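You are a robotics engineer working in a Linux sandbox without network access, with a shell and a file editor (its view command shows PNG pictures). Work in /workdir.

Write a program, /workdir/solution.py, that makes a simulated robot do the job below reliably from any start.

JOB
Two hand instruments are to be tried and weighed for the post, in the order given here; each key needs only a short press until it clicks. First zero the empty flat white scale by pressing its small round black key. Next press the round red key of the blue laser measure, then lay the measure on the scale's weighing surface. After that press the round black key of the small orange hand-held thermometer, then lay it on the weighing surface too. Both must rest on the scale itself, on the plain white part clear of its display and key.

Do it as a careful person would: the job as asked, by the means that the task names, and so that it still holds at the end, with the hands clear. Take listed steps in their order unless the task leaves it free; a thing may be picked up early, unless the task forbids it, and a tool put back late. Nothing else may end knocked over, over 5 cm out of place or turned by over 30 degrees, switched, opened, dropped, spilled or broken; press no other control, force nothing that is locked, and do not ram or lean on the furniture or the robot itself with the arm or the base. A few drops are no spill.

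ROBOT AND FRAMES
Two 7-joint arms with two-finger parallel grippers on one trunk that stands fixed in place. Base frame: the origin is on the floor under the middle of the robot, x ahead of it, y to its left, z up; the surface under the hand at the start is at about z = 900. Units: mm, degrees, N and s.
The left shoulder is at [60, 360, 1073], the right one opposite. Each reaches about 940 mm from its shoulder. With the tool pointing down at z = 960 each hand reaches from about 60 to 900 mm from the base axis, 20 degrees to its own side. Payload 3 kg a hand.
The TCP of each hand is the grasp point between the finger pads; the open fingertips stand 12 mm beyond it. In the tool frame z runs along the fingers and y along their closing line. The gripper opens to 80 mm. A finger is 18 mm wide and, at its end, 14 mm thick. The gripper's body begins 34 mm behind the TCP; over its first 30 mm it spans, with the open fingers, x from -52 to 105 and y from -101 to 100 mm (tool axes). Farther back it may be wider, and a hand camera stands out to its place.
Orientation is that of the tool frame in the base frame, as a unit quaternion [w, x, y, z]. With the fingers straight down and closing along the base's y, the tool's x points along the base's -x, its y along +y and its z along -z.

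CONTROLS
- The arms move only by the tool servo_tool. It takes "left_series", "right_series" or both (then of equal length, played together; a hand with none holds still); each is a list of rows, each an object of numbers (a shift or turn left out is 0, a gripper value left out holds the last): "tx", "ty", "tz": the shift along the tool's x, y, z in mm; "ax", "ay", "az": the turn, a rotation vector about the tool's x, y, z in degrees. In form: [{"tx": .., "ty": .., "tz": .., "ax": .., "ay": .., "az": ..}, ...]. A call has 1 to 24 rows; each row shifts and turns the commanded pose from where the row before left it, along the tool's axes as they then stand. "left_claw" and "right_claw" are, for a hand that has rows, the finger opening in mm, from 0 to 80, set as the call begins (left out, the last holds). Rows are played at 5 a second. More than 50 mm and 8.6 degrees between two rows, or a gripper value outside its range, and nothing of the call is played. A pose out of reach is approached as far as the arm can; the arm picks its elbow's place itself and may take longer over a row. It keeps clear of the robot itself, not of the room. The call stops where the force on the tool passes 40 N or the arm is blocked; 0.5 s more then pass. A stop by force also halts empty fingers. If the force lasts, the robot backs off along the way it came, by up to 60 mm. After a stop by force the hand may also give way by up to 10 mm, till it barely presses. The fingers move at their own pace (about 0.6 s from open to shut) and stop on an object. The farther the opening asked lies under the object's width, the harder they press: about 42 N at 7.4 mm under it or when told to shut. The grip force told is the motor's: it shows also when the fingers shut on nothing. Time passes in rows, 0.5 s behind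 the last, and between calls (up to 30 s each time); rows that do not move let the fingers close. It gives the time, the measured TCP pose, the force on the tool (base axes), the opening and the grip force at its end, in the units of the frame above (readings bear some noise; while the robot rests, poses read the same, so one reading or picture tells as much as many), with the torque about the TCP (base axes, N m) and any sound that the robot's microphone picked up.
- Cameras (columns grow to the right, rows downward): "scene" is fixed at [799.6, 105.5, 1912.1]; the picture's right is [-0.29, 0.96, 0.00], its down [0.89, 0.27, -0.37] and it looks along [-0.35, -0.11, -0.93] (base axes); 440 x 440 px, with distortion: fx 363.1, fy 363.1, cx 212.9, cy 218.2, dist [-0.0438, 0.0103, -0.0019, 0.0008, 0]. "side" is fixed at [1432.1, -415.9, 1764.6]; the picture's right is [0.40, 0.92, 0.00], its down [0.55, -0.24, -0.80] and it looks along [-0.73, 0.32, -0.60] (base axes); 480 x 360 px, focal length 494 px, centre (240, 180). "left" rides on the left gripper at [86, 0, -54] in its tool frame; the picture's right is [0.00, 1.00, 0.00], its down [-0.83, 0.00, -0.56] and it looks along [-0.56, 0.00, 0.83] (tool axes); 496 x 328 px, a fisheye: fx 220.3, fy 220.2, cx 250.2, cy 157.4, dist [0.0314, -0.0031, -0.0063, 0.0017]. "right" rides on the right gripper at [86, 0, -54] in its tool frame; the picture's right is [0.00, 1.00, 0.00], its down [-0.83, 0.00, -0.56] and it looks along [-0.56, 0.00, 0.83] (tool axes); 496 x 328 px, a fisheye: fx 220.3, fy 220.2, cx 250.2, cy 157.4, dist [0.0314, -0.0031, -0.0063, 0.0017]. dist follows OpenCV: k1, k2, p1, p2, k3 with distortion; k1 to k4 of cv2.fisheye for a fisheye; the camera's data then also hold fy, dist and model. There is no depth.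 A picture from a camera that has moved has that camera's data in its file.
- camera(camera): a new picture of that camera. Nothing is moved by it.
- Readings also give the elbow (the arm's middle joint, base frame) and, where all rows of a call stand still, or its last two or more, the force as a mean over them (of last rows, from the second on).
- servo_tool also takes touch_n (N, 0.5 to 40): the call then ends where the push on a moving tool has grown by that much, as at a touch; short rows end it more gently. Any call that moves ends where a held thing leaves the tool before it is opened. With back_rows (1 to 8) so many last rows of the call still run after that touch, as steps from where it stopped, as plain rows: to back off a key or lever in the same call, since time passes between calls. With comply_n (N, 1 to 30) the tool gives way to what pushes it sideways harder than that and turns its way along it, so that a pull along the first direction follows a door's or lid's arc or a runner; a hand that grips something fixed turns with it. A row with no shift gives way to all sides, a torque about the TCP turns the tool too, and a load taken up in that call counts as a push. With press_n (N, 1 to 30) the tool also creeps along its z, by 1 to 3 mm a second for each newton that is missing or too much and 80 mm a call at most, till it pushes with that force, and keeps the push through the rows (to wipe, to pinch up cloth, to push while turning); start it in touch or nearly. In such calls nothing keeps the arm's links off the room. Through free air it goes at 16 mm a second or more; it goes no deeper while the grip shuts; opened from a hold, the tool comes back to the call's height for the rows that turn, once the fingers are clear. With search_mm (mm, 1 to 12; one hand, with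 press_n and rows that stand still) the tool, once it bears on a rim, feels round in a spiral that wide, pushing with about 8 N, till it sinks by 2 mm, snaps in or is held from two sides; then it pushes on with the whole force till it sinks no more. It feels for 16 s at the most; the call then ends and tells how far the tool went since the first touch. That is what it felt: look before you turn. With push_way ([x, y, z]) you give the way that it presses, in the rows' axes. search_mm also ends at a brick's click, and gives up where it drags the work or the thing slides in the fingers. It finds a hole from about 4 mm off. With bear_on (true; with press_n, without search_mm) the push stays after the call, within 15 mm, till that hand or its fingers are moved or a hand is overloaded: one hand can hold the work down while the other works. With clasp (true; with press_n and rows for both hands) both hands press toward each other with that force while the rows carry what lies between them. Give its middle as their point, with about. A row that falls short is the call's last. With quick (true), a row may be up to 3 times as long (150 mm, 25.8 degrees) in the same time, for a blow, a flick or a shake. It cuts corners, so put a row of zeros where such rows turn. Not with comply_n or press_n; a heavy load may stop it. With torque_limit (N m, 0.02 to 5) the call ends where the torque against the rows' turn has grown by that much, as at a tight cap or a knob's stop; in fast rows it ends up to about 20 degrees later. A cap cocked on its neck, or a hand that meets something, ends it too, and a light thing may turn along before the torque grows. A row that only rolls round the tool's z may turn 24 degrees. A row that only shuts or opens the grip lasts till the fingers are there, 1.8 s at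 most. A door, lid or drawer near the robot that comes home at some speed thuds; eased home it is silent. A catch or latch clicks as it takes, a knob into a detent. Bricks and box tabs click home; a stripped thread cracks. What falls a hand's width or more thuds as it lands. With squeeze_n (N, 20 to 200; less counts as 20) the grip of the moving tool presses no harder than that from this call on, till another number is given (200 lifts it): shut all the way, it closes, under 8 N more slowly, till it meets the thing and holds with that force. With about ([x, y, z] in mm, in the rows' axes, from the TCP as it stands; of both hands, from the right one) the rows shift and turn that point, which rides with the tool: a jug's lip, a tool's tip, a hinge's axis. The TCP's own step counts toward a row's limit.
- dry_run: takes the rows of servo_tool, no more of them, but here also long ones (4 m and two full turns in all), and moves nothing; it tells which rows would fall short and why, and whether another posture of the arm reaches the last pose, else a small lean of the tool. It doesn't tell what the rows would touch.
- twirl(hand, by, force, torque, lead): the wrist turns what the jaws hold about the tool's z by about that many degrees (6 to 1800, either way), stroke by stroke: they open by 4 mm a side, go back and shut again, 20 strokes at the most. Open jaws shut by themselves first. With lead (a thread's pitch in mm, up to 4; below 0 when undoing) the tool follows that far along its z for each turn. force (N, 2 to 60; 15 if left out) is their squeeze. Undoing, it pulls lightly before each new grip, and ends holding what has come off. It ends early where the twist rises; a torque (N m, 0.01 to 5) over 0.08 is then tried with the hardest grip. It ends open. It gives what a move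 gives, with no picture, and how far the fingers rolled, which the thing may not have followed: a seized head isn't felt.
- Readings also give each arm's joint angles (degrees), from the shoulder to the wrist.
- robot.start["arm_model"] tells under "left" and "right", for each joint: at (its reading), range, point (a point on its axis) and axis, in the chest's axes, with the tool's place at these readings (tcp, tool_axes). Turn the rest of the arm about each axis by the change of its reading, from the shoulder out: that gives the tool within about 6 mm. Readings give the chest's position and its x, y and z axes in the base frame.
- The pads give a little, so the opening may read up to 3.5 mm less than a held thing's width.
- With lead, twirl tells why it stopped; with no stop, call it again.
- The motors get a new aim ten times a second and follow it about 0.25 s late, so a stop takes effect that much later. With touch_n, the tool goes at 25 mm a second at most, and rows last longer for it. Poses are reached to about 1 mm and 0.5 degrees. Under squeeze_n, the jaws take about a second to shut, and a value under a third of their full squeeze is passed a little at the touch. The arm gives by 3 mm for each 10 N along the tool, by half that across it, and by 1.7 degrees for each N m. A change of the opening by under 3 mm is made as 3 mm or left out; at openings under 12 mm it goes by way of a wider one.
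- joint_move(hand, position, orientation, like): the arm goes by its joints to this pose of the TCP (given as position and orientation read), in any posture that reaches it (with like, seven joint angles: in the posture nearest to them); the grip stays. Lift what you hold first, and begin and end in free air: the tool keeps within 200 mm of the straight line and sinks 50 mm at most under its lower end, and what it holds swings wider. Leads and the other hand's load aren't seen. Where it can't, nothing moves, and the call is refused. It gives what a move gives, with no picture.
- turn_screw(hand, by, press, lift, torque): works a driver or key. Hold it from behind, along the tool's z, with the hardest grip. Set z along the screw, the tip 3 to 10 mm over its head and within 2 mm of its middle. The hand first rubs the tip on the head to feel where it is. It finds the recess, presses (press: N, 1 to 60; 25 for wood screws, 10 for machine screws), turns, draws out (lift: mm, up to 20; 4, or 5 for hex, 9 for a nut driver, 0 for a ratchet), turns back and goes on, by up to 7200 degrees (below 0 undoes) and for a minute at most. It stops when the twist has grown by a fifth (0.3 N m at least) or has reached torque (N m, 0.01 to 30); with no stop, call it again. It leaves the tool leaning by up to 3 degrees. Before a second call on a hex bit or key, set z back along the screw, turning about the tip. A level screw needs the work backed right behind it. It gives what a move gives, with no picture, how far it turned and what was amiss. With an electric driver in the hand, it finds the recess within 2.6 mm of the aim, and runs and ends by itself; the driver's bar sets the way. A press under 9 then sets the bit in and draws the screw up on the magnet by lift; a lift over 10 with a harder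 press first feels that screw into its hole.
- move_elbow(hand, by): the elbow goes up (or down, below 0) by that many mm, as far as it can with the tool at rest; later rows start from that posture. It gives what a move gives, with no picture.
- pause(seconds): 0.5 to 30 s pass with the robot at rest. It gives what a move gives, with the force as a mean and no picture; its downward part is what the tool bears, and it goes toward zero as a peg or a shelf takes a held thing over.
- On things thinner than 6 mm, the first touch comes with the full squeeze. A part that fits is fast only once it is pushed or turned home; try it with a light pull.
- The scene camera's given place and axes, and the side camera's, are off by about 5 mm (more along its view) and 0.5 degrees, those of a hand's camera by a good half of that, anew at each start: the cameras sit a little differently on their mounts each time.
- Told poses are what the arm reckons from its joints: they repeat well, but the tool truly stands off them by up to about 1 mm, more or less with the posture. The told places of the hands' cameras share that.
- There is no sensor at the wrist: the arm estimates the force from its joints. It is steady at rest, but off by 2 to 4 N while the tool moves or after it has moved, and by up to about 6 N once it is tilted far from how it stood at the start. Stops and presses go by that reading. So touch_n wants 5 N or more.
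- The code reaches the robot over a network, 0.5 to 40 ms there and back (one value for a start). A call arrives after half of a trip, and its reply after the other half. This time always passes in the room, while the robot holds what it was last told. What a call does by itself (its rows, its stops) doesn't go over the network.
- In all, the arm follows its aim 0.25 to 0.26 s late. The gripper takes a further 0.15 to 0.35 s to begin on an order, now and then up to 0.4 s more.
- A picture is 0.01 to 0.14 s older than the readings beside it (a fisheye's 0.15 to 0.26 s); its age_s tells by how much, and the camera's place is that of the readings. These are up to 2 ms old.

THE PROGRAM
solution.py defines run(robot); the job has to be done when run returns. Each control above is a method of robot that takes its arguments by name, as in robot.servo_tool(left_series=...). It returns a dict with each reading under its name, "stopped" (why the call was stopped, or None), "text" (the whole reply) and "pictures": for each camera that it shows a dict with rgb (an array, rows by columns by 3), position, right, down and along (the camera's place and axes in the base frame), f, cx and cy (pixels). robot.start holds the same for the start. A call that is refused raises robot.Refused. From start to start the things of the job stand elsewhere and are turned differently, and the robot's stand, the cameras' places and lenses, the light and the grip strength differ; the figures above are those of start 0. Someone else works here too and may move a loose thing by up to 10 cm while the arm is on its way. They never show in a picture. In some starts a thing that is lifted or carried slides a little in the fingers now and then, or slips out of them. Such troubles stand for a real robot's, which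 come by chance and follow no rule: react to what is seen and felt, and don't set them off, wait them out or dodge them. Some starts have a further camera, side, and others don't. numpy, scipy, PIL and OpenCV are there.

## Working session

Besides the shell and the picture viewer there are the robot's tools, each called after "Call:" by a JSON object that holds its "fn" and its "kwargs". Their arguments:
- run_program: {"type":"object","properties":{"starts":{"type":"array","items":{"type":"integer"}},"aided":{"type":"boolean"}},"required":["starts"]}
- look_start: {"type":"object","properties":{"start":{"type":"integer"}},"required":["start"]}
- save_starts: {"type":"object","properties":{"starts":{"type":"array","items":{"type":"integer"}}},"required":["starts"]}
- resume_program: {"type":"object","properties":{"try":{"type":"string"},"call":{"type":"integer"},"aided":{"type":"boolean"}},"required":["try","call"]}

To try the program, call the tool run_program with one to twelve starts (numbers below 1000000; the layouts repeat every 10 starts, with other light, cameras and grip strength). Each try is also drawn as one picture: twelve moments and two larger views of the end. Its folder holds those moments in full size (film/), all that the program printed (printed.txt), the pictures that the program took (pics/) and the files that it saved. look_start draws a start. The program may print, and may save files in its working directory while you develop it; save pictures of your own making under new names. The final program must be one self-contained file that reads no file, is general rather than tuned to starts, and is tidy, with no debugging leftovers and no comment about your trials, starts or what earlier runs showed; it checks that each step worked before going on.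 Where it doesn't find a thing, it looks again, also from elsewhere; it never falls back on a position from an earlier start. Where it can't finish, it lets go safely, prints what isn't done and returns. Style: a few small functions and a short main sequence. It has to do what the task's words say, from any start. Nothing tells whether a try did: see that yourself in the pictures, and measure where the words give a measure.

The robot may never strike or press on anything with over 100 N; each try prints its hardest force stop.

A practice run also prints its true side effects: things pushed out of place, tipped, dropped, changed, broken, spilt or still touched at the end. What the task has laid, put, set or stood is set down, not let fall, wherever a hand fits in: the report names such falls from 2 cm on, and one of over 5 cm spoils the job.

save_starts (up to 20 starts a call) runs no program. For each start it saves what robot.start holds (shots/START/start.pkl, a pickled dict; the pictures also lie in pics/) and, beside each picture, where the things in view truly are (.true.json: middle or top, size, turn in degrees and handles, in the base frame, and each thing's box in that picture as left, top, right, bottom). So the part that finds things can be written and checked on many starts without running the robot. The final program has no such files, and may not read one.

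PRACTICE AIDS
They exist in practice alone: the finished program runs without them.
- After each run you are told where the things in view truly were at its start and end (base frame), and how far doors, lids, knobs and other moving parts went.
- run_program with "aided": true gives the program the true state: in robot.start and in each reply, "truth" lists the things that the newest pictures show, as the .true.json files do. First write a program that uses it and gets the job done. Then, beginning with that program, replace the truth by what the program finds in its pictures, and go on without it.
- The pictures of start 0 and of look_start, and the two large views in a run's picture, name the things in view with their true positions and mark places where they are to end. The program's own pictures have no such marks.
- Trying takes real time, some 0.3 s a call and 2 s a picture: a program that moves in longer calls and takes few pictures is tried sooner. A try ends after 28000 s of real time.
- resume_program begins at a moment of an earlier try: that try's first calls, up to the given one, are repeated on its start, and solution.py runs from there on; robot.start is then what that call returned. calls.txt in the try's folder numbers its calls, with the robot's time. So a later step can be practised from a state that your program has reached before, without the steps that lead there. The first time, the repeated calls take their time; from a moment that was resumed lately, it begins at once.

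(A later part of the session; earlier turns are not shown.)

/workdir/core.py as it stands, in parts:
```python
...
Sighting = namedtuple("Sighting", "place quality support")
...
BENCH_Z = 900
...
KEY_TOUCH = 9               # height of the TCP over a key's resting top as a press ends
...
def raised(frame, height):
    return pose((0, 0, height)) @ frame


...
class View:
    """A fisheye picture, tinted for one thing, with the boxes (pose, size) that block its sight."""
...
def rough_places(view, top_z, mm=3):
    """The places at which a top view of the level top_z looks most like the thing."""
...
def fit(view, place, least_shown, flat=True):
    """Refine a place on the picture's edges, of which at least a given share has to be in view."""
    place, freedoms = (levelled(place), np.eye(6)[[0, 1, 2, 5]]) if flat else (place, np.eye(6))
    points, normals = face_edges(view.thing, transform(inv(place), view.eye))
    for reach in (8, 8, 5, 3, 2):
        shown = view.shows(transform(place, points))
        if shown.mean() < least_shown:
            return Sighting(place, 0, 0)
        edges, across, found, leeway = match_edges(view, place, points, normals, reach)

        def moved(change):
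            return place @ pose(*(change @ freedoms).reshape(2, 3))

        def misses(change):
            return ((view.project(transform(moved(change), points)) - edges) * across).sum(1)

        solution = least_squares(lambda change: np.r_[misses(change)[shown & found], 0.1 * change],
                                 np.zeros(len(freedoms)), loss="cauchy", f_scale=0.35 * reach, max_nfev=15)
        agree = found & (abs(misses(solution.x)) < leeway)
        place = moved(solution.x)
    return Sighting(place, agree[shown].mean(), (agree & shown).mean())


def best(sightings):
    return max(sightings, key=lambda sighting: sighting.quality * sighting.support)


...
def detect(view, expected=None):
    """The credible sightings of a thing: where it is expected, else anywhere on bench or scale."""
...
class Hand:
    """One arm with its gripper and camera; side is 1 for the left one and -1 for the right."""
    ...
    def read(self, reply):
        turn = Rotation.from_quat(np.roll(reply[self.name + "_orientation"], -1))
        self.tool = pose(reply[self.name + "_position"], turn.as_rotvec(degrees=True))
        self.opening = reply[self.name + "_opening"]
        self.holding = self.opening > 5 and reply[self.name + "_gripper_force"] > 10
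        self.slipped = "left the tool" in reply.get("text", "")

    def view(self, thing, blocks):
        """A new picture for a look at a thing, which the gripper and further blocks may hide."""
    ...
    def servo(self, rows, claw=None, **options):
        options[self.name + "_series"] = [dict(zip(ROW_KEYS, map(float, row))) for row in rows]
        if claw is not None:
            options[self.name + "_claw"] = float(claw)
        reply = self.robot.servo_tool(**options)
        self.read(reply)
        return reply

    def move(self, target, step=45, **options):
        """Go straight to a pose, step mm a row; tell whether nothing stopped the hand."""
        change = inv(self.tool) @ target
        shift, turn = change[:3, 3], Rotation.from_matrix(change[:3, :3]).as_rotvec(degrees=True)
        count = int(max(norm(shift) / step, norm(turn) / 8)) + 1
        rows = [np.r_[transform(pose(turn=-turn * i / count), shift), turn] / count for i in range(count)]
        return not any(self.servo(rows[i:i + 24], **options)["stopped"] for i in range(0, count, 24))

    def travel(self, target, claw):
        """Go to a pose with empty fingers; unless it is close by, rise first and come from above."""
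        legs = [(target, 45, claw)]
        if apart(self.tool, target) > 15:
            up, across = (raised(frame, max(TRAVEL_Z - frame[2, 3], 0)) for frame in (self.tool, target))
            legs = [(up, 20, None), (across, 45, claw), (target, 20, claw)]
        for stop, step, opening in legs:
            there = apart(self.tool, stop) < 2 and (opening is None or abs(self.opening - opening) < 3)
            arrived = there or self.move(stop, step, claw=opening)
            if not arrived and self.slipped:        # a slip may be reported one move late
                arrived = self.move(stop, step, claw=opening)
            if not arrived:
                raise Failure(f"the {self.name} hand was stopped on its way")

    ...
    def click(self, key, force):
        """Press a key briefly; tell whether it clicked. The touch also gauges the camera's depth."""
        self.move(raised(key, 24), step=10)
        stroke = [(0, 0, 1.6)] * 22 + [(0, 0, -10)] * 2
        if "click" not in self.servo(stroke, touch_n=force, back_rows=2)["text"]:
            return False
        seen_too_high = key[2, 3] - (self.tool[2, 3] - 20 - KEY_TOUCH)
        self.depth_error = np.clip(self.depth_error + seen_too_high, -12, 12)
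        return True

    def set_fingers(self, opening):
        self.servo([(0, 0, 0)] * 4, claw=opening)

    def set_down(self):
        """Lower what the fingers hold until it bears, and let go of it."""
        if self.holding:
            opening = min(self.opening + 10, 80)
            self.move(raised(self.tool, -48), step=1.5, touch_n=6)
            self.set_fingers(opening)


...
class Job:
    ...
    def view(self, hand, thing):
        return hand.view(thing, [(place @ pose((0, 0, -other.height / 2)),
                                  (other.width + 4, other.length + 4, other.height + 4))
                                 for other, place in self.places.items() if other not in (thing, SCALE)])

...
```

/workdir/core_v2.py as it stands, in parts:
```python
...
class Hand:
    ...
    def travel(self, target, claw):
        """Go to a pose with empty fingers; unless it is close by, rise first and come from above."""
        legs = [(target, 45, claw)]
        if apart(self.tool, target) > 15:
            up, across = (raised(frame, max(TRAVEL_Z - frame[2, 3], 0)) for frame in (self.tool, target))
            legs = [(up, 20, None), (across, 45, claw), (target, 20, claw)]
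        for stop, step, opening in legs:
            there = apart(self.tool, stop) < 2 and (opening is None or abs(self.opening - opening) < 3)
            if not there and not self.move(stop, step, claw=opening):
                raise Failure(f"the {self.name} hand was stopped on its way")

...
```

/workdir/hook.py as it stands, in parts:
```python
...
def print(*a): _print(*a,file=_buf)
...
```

```bash
cd /workdir && cp core.py core_v3.py && cat > chk.py <<'E'
import json,cv2,numpy as np,core as c
np.set_printoptions(precision=1,suppress=True)
for n in ('014_left','015_right'):
    p=json.load(open(f'runs/013_start2099/pics/{n}.json')); p['rgb']=cv2.imread(f'runs/013_start2099/pics/{n}.png')[...,::-1]; p['position']=np.array(p['position'])
    for s in c.detect(c.View(c.LASER,p,0,[])): print(n,s.place[:3,3],'tilt %.0f'%np.degrees(np.arccos(min(1,s.place[2,2]))),s.quality)
E
python chk.py; ls runs/013_start2099/pics | grep png | sed -n 5,14p | tr '\n' ' '; echo; sed -n 62,80p runs/013_start2022/calls.txt | tr '\n' ';'
cat > ev4.py <<'E'
import pickle,glob,sys,numpy as np
from multiprocessing import Pool
import core as c
NM={'scale':'grout scale','laser measure':'laser measure','thermometer':'infrared thermometer'}
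TH={t.name:t for t in (c.SCALE,c.LASER,c.THERMOMETER)}
def tilt(p): return np.degrees(np.arccos(min(1,p[2,2])))
def one(f):
    out=[]
    for name,hand,pic,de,blocks,exp,T,tool,op,now in pickle.load(open(f,'rb')):
        if NM[name] not in T: continue
        th=TH[name]; v=c.View(th,pic,de,blocks); t=T[NM[name]]
        far=v.eye[2]>1200
        if not far: continue
        for sup in (0,) if th is c.SCALE else (0,18):
            G=c.rough_places(v,900+sup+th.height)
            a=c.best(c.fit(v,g,.55) for g in G); b=c.best(c.fit(v,g,.55,flat=False) for g in G)
            top=np.array([*t['centre'][:2],t['centre'][2]+th.height/2])
            out.append((f[5:-8],now,name,t['tilt'],a.quality,a.place[:3,3]-top,b.quality,b.place[:3,3]-top,tilt(b.place)))
    return out
if __name__=='__main__':
    R=sum(Pool(2).map(one,sorted(glob.glob('runs/00[789]*/log.pkl')+glob.glob('runs/01*/log.pkl'))),[])
    pickle.dump(R,open('ev4.pkl','wb'))
    np.set_printoptions(precision=0,suppress=True)
    A=[r for r in R if r[4]>=.72]
    print(len(R),len(A),'flat z err pct',np.percentile([r[5][2] for r in A],[0,1,50,99,100]),'xy max',max(np.hypot(*r[5][:2]) for r in A))
    for r in R:
        if r[6]>=max(.85,r[4]) and r[8]>7.5: print(r[0],r[1],r[2][:5],'true tilt',r[3],'flat %.2f'%r[4],r[5],'tilted %.2f'%r[6],r[7],round(r[8]))
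E
time python ev4.py
```

```text
015_right [ 619.7 -341.5  928.7] tilt 0 1.0
015_right [ 619.8 -341.4  928.6] tilt 0 1.0
003_left.png 004_right.png 008_right.png 014_left.png 015_right.png 020_right.png 022_right.png 028_right.png 032_right.png 036_right.png 
62 91.5 s servo_tool;63 91.5 s camera;64 92.5 s servo_tool;65 92.5 s camera;66 94.4 s servo_tool;67 94.4 s camera;68 96.6 s servo_tool;69 96.6 s camera;70 96.7 s camera;71 97.5 s servo_tool;72 98.7 s servo_tool;73 100.4 s servo_tool;74 101.5 s servo_tool;75 102.9 s servo_tool;76 103.0 s camera;77 103.0 s camera;78 107.5 s servo_tool;79 108.5 s servo_tool;80 108.5 s camera;304 194 flat z err pct [-12. -10.   1.   9.  22.] xy max 13.469342881477381
007_start9 56.5 therm true tilt 0 flat 1.00 [-1.  0.  3.] tilted 1.00 [ 2.  1. -5.] 8
007_start9 56.5 therm true tilt 0 flat 1.00 [-1.  0.  3.] tilted 1.00 [ 1.  1. -5.] 8
012_start121 96.7 laser true tilt 10 flat 0.70 [ 11. -69. -48.] tilted 1.00 [ -2. -12.  -6.] 10
012_start121 96.7 laser true tilt 10 flat 0.65 [  8. -57. -38.] tilted 1.00 [-4. -6. -2.] 11
014_start2099 60.4 therm true tilt 0 flat 0.78 [ 4. -4. -5.] tilted 0.89 [ 13.  -2. -29.] 19
014_start2099 60.4 therm true tilt 0 flat 0.81 [ 4. -4. -5.] tilted 0.89 [ 13.  -2. -29.] 19
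014_start2099 78.3 therm true tilt 0 flat 0.72 [ 4. -5. -7.] tilted 0.87 [ 13.  -4. -32.] 22
014_start2099 96.4 therm true tilt 0 flat 0.98 [ 4. -4. -6.] tilted 0.99 [  8.  -3. -18.] 8
real	3m10.171s
user	6m1.520s
sys	0m1.677s
```

```bash
cd /workdir && cat > chk.py <<'E'
import json,cv2,numpy as np,core as c
np.set_printoptions(precision=1,suppress=True)
exp=None;ims=[]
for n in ('015_right','020_right','022_right','028_right','032_right'):
    p=json.load(open(f'runs/013_start2099/pics/{n}.json')); bgr=cv2.imread(f'runs/013_start2099/pics/{n}.png'); p['rgb']=bgr[...,::-1]; p['position']=np.array(p['position'])
    v=c.View(c.LASER,p,0,[]); S=c.detect(v,exp)
    print(n,p['position'],np.array(p['along']),p.get('age_s'))
    for s in S: print('   ',s.place[:3,3],'tilt %.0f'%np.degrees(np.arccos(min(1,s.place[2,2]))),'yaw %.0f'%np.degrees(np.arctan2(s.place[1,0],s.place[0,0])),round(s.quality,2))
    if S: exp=c.best(S).place
    ims.append(bgr)
cv2.imwrite('v/chk.png',np.vstack([np.hstack(ims[1:3]),np.hstack(ims[3:5])]))
E
python chk.py; ls runs/013_start2099 runs/013_start2099/film
```

```text
015_right [ 472.8 -300.4 1273.6] [ 0.6  0.  -0.8] 0.183
    [ 619.7 -341.5  928.7] tilt 0 yaw -171 1.0
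    [ 619.8 -341.4  928.6] tilt 0 yaw -171 1.0
020_right [ 629.2 -413.6 1033. ] [-0.1  0.6 -0.8] 0.209
    [ 623.4 -338.2  926.1] tilt 0 yaw -171 1.0
022_right [ 634.2 -413.2 1028.1] [-0.1  0.6 -0.8] 0.195
    [ 623.1 -337.9  925.8] tilt 0 yaw -171 0.88
028_right [ 609.6 -136.9 1141. ] [ 0.   0.6 -0.8] 0.211
032_right [ 637.7 -424.  1014.5] [-0.1  0.6 -0.8] 0.194
    [ 624.2 -338.1  925.4] tilt 0 yaw -171 1.0
runs/013_start2099:
calls.txt
film
film.png
pics
printed.txt
solution.py

runs/013_start2099/film:
00_0s.png
01_12s.png
02_17s.png
03_29s.png
04_42s.png
05_54s.png
06_62s.png
07_75s.png
08_85s.png
09_97s.png
10_103s.png
11_112s.png
```

View /workdir/v/chk.png

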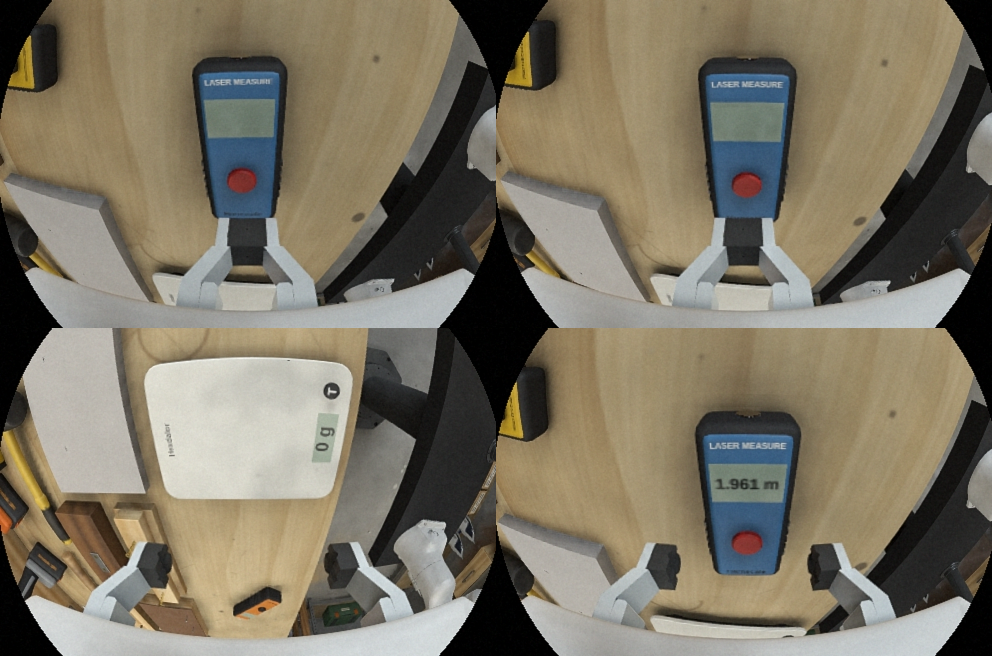

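```bash
cd /workdir && cat > solution.py <<'E'
import re
def run(robot):
    print([l[:400] for l in robot.start["text"].split("\n") if not re.match("left|chest",l)], robot.start["stopped"])
E
```

```text
(no output)
```

Call:
{"fn": "resume_program", "kwargs": {"try": "013_start2099", "call": 20}}

```text
start 2099: the program ran to its end; ended at 29 s after 0 calls; force stops 1, the hardest at 40 N; side effects: laser measure key is still touched; picture: runs/015_start2099/film.png
truly, at the start (base frame, mm): grout scale tare button middle [524.0, -105.0, 919.0], slid to -0.0 (shut 0.0, open 2.0); laser measure key middle [620.0, -327.0, 932.0], slid to -0.0 (shut 0.0, open 3.0); laser measure middle [622.0, -339.0, 914.0], turned -171.0 degrees; grout scale pan top [628.0, -50.0, 918.0], turned -90.0 degrees; thermometer key middle [584.0, 327.0, 936.0], slid to -0.0 (shut 0.0, open 3.0); infrared thermometer middle [596.0, 343.0, 916.0], turned -38.0 degrees; second batten screw middle [785.0, 180.0, 956.0], slid to 0.0 (shut 0.0, open 29.0); first batten screw middle [785.0, 260.0, 956.0], slid to 0.0 (shut 0.0, open 29.0); third batten screw middle [785.0, 100.0, 956.0], slid to 0.0 (shut 0.0, open 29.0); fixing batten middle [785.0, 180.0, 920.0], turned -90.0 degrees; grout scale middle [610.0, -50.0, 909.0], turned -90.0 degrees; old cabinet rail middle [900.0, 180.0, 919.0], turned -90.0 degrees; moisture meter switch middle [792.0, -397.0, 932.0], slid to 0.0 (shut 0.0, open 12.0); pinned back panel middle [815.0, 470.0, 916.0], turned -90.0 degrees; pipe detector switch middle [785.0, -487.0, 938.0], slid to 0.0 (shut 0.0, open 12.0); moisture meter middle [827.0, -401.0, 913.0], turned -96.0 degrees
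truly, at the end (base frame, mm): grout scale tare button middle [524.0, -105.0, 919.0], slid to -0.0 (shut 0.0, open 2.0); laser measure key middle [621.0, -327.0, 930.0], slid to 1.6 (shut 0.0, open 3.0); laser measure middle [622.0, -339.0, 914.0], turned -171.0 degrees; grout scale pan top [628.0, -50.0, 918.0], turned -90.0 degrees; thermometer key middle [584.0, 327.0, 936.0], slid to -0.0 (shut 0.0, open 3.0); infrared thermometer middle [596.0, 343.0, 916.0], turned -38.0 degrees; moisture meter switch middle [792.0, -397.0, 932.0], slid to 0.0 (shut 0.0, open 12.0); moisture meter middle [827.0, -401.0, 913.0], turned -96.0 degrees; pipe detector switch middle [785.0, -487.0, 938.0], slid to 0.0 (shut 0.0, open 12.0); pipe detector middle [830.0, -485.0, 916.0], turned -87.0 degrees; grout scale middle [610.0, -50.0, 909.0], turned -90.0 degrees; marked side panel middle [835.0, -115.0, 909.0], turned -90.0 degrees; dark timber batten middle [950.0, -370.0, 922.0], turned -89.0 degrees; first batten screw middle [785.0, 260.0, 956.0], slid to 0.0 (shut 0.0, open 29.0); second batten screw middle [785.0, 180.0, 956.0], slid to 0.0 (shut 0.0, open 29.0); pale timber batten middle [1010.0, -370.0, 922.0], turned -89.0 degrees
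truly, parts that move: grout scale tare button slides from 0 (shut) to 2 (open) mm: -0 at the start, -0 to -0 on the way, -0 at the end; laser measure key slides from 0 (shut) to 3 (open) mm: -0 at the start, -0 to 1.6 on the way, 1.6 at the end; thermometer key slides from 0 (shut) to 3 (open) mm: -0 at the start, -0 to -0 on the way, -0 at the end; second batten screw slides from 0 (shut) to 29 (open) mm: 0 at the start, 0 to 0 on the way, 0 at the end; first batten screw slides from 0 (shut) to 29 (open) mm: 0 at the start, 0 to 0 on the way, 0 at the end; third batten screw slides from 0 (shut) to 29 (open) mm: 0 at the start, 0 to 0 on the way, 0 at the end; moisture meter switch slides from 0 (shut) to 12 (open) mm: 0 at the start, 0 to 0 on the way, 0 at the end; pipe detector switch slides from 0 (shut) to 12 (open) mm: 0 at the start, 0 to 0 on the way, 0 at the end
['time_s: 28.8', 'right_position: [622.1, -327.6, 943.7]', 'right_orientation: [0.0, 0.76, -0.649, 0.001]', 'right_ft_force: [-1.5, 0.8, 2.9]', 'right_moment: [-0.15, 0.04, 0.05]', 'right_opening: 0.0', 'right_gripper_force: 0.1', 'right_joint angles: [2.8, 11.9, 0.5, 123.4, -0.3, 44.6, -95.4]', 'right_elbow: [206.0, -352.1, 1365.1]', "right joints allow a turn about the tool's z of: [220.0, -120.0]", 'heard: click', 'stops so far: 1, the hardest at 40 N', 'stopped in row 12 (right hand): the force on the tool passed its limit at 40 N (the readings are from after the stop); the commanded pose is now the measured one'] stopped in row 12 (right hand): the force on the tool passed its limit at 40 N (the readings are from after the stop); the commanded pose is now the measured one
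```

```bash
cd /workdir && cp core.py solution.py && ls runs/013_start2022/pics | grep png | tail -16 | tr '\n' ' '; python - <<'E'
import glob,cv2,json,numpy as np
F=[f for f in sorted(glob.glob('runs/013_start2022/pics/*_left.png'))][-15:-6]
ims=[]
for f in F:
    im=cv2.imread(f); p=json.load(open(f[:-3]+'json'))
    cv2.putText(im,f[-12:-4]+' '+str(np.round(p['position'])),(60,20),0,.55,(0,0,255),2); ims.append(cv2.resize(im,None,fx=.8,fy=.8))
cv2.imwrite('v/chk.png',np.vstack([np.hstack(ims[i:i+3]) for i in (0,3,6)]))
E
```

```text
084_left.png 085_left.png 092_left.png 093_left.png 097_left.png 100_left.png 103_left.png 105_left.png 107_left.png 108_left.png 115_left.png 116_left.png 117_left.png 118_left.png 119_left.png 120_left.png 
```

View /workdir/v/chk.png

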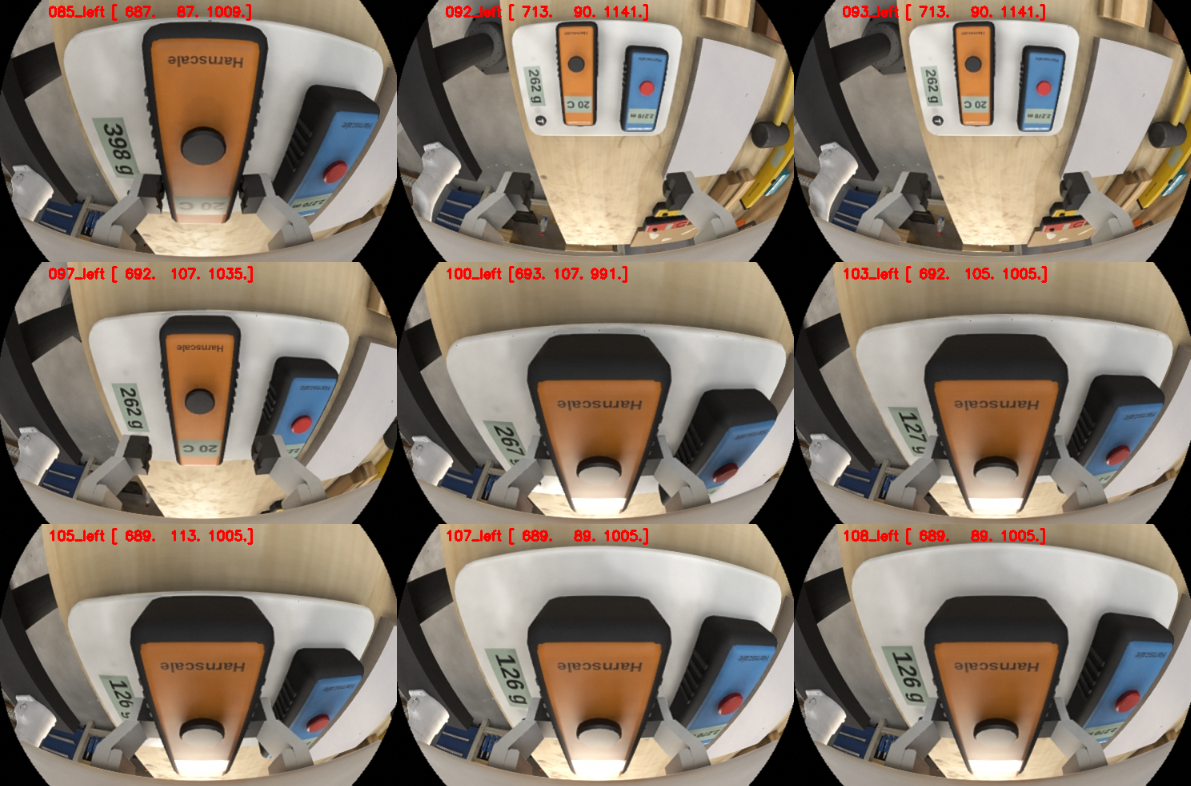

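```bash
cd /workdir && python - <<'E'
s=open('core.py').read()
def rep(old,new):
    global s
    assert old in s, old
    s=s.replace(old,new)
rep('''        place = moved(solution.x)
    return Sighting(place, agree[shown].mean(), (agree & shown).mean())
''','''        place = moved(solution.x)
    if place[2, 3] - view.thing.height < BENCH_Z - 20:      # nothing lies sunk into the bench
        return Sighting(place, 0, 0)
    return Sighting(place, agree[shown].mean(), (agree & shown).mean())
''')
rep('''        """Press a key briefly; tell whether it clicked. The touch also gauges the camera's depth."""
''','''        """Press a key briefly; tell whether it clicked. A clean touch also gauges the camera's depth."""
''')
rep('''        if "click" not in self.servo(stroke, touch_n=force, back_rows=2)["text"]:
            return False
        seen_too_high = key[2, 3] - (self.tool[2, 3] - 20 - KEY_TOUCH)
        self.depth_error = np.clip(self.depth_error + seen_too_high, -12, 12)
        return True
''','''        text = self.servo(stroke, touch_n=force, back_rows=2)["text"]
        if "click" in text and "a touch" in text:
            seen_too_high = key[2, 3] - (self.tool[2, 3] - 20 - KEY_TOUCH)
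            self.depth_error = np.clip(self.depth_error + seen_too_high, -12, 12)
        return "click" in text
''')
rep('''        """Lower what the fingers hold until it bears, and let go of it."""
        if self.holding:
            opening = min(self.opening + 10, 80)
            self.move(raised(self.tool, -48), step=1.5, touch_n=6)
            self.set_fingers(opening)
''','''        """Lower whatever the fingers hold until it bears, and open them wider than an instrument."""
        opening = np.clip(self.opening + 10, 60, 80)
        if self.holding:
            self.move(raised(self.tool, -48), step=1.5, touch_n=6)
        self.set_fingers(opening)
''')
open('core.py','w').write(s)
open('solution.py','w').write(s+'''
def run(robot):
    h=Hand(robot,"right",-1); print(h.opening,h.holding,h.slipped)
    h.set_down(); print(h.opening,h.holding,h.slipped,h.tool[:3,3])
    print(h.move(raised(h.tool,50),20),h.opening,h.slipped)
''')
E
```

```text
(no output)
```

Call:
{"fn": "resume_program", "kwargs": {"try": "010_start121", "call": 53}}

```text
start 121: the program ran to its end; ended at 77 s after 2 calls; force stops 0; side effects: none; picture: runs/016_start121/film.png
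truly, at the start (base frame, mm): grout scale tare button middle [574.0, -55.0, 919.0], slid to -0.0 (shut 0.0, open 2.0); laser measure key middle [603.0, -260.0, 932.0], slid to -0.0 (shut 0.0, open 3.0); laser measure middle [592.0, -255.0, 914.0], turned 64.0 degrees; grout scale pan top [678.0, 0.0, 918.0], turned -90.0 degrees; thermometer key middle [626.0, 370.0, 936.0], slid to -0.0 (shut 0.0, open 3.0); infrared thermometer middle [643.0, 359.0, 916.0], turned -122.0 degrees; first batten screw middle [835.0, 310.0, 956.0], slid to 0.0 (shut 0.0, open 29.0); second batten screw middle [835.0, 230.0, 956.0], slid to 0.0 (shut 0.0, open 29.0); grout scale middle [660.0, 0.0, 909.0], turned -90.0 degrees; third batten screw middle [835.0, 150.0, 956.0], slid to 0.0 (shut 0.0, open 29.0); fixing batten middle [835.0, 230.0, 920.0], turned -90.0 degrees; pinned back panel middle [865.0, 520.0, 916.0], turned -90.0 degrees
truly, at the end (base frame, mm): grout scale tare button middle [574.0, -55.0, 919.0], slid to -0.0 (shut 0.0, open 2.0); laser measure key middle [593.0, -122.0, 943.0], slid to -0.0 (shut 0.0, open 3.0); laser measure middle [593.0, -131.0, 925.0], turned -178.0 degrees; grout scale pan top [678.0, 0.0, 918.0], turned -90.0 degrees; thermometer key middle [626.0, 370.0, 936.0], slid to -0.0 (shut 0.0, open 3.0); infrared thermometer middle [643.0, 359.0, 916.0], turned -122.0 degrees; grout scale middle [660.0, 0.0, 909.0], turned -90.0 degrees; marked side panel middle [885.0, -65.0, 909.0], turned -90.0 degrees; second dowel hole middle [915.0, -129.0, 915.0], slid to 0.0 (shut 0.0, open 11.0); moisture meter switch middle [842.0, -347.0, 932.0], slid to 0.0 (shut 0.0, open 12.0); moisture meter middle [877.0, -351.0, 913.0], turned -96.0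 degrees; third batten screw middle [835.0, 150.0, 956.0], slid to 0.0 (shut 0.0, open 29.0); first batten screw middle [835.0, 310.0, 956.0], slid to 0.0 (shut 0.0, open 29.0); second batten screw middle [835.0, 230.0, 956.0], slid to 0.0 (shut 0.0, open 29.0); pipe detector switch middle [835.0, -438.0, 938.0], slid to 0.0 (shut 0.0, open 12.0); fitting bench right drawer middle [741.0, -310.0, 683.0], slid to 0.0 (shut 0.0, open 310.0)
truly, parts that move: grout scale tare button slides from 0 (shut) to 2 (open) mm: -0 at the start, -0 to -0 on the way, -0 at the end; laser measure key slides from 0 (shut) to 3 (open) mm: -0 at the start, -0 to -0 on the way, -0 at the end; thermometer key slides from 0 (shut) to 3 (open) mm: -0 at the start, -0 to -0 on the way, -0 at the end; first batten screw slides from 0 (shut) to 29 (open) mm: 0 at the start, 0 to 0 on the way, 0 at the end; second batten screw slides from 0 (shut) to 29 (open) mm: 0 at the start, 0 to 0 on the way, 0 at the end; third batten screw slides from 0 (shut) to 29 (open) mm: 0 at the start, 0 to 0 on the way, 0 at the end; moisture meter switch slides from 0 (shut) to 12 (open) mm: 0 at the start, 0 to 0 on the way, 0 at the end; fitting bench right drawer slides from 0 (shut) to 310 (open) mm: 0 at the start, 0 to 0 on the way, 0 at the end
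50.3 False False
59.8 False False [ 594.3 -130.5  953.5]
True 59.8 False
```

```bash
cd /workdir && python - <<'E'
s=open('core.py').read()
def rep(old,new):
    global s
    assert old in s, old
    s=s.replace(old,new)
rep('''        self.slipped = "left the tool" in reply.get("text", "")
''','')
rep('''            arrived = there or self.move(stop, step, claw=opening)
            if not arrived and self.slipped:        # a slip may be reported one move late
                arrived = self.move(stop, step, claw=opening)
            if not arrived:
''','''            if not there and not self.move(stop, step, claw=opening):
''')
open('core.py','w').write(s)
E
cp core.py solution.py; python -c "import solution"
```

```text
(no output)
```

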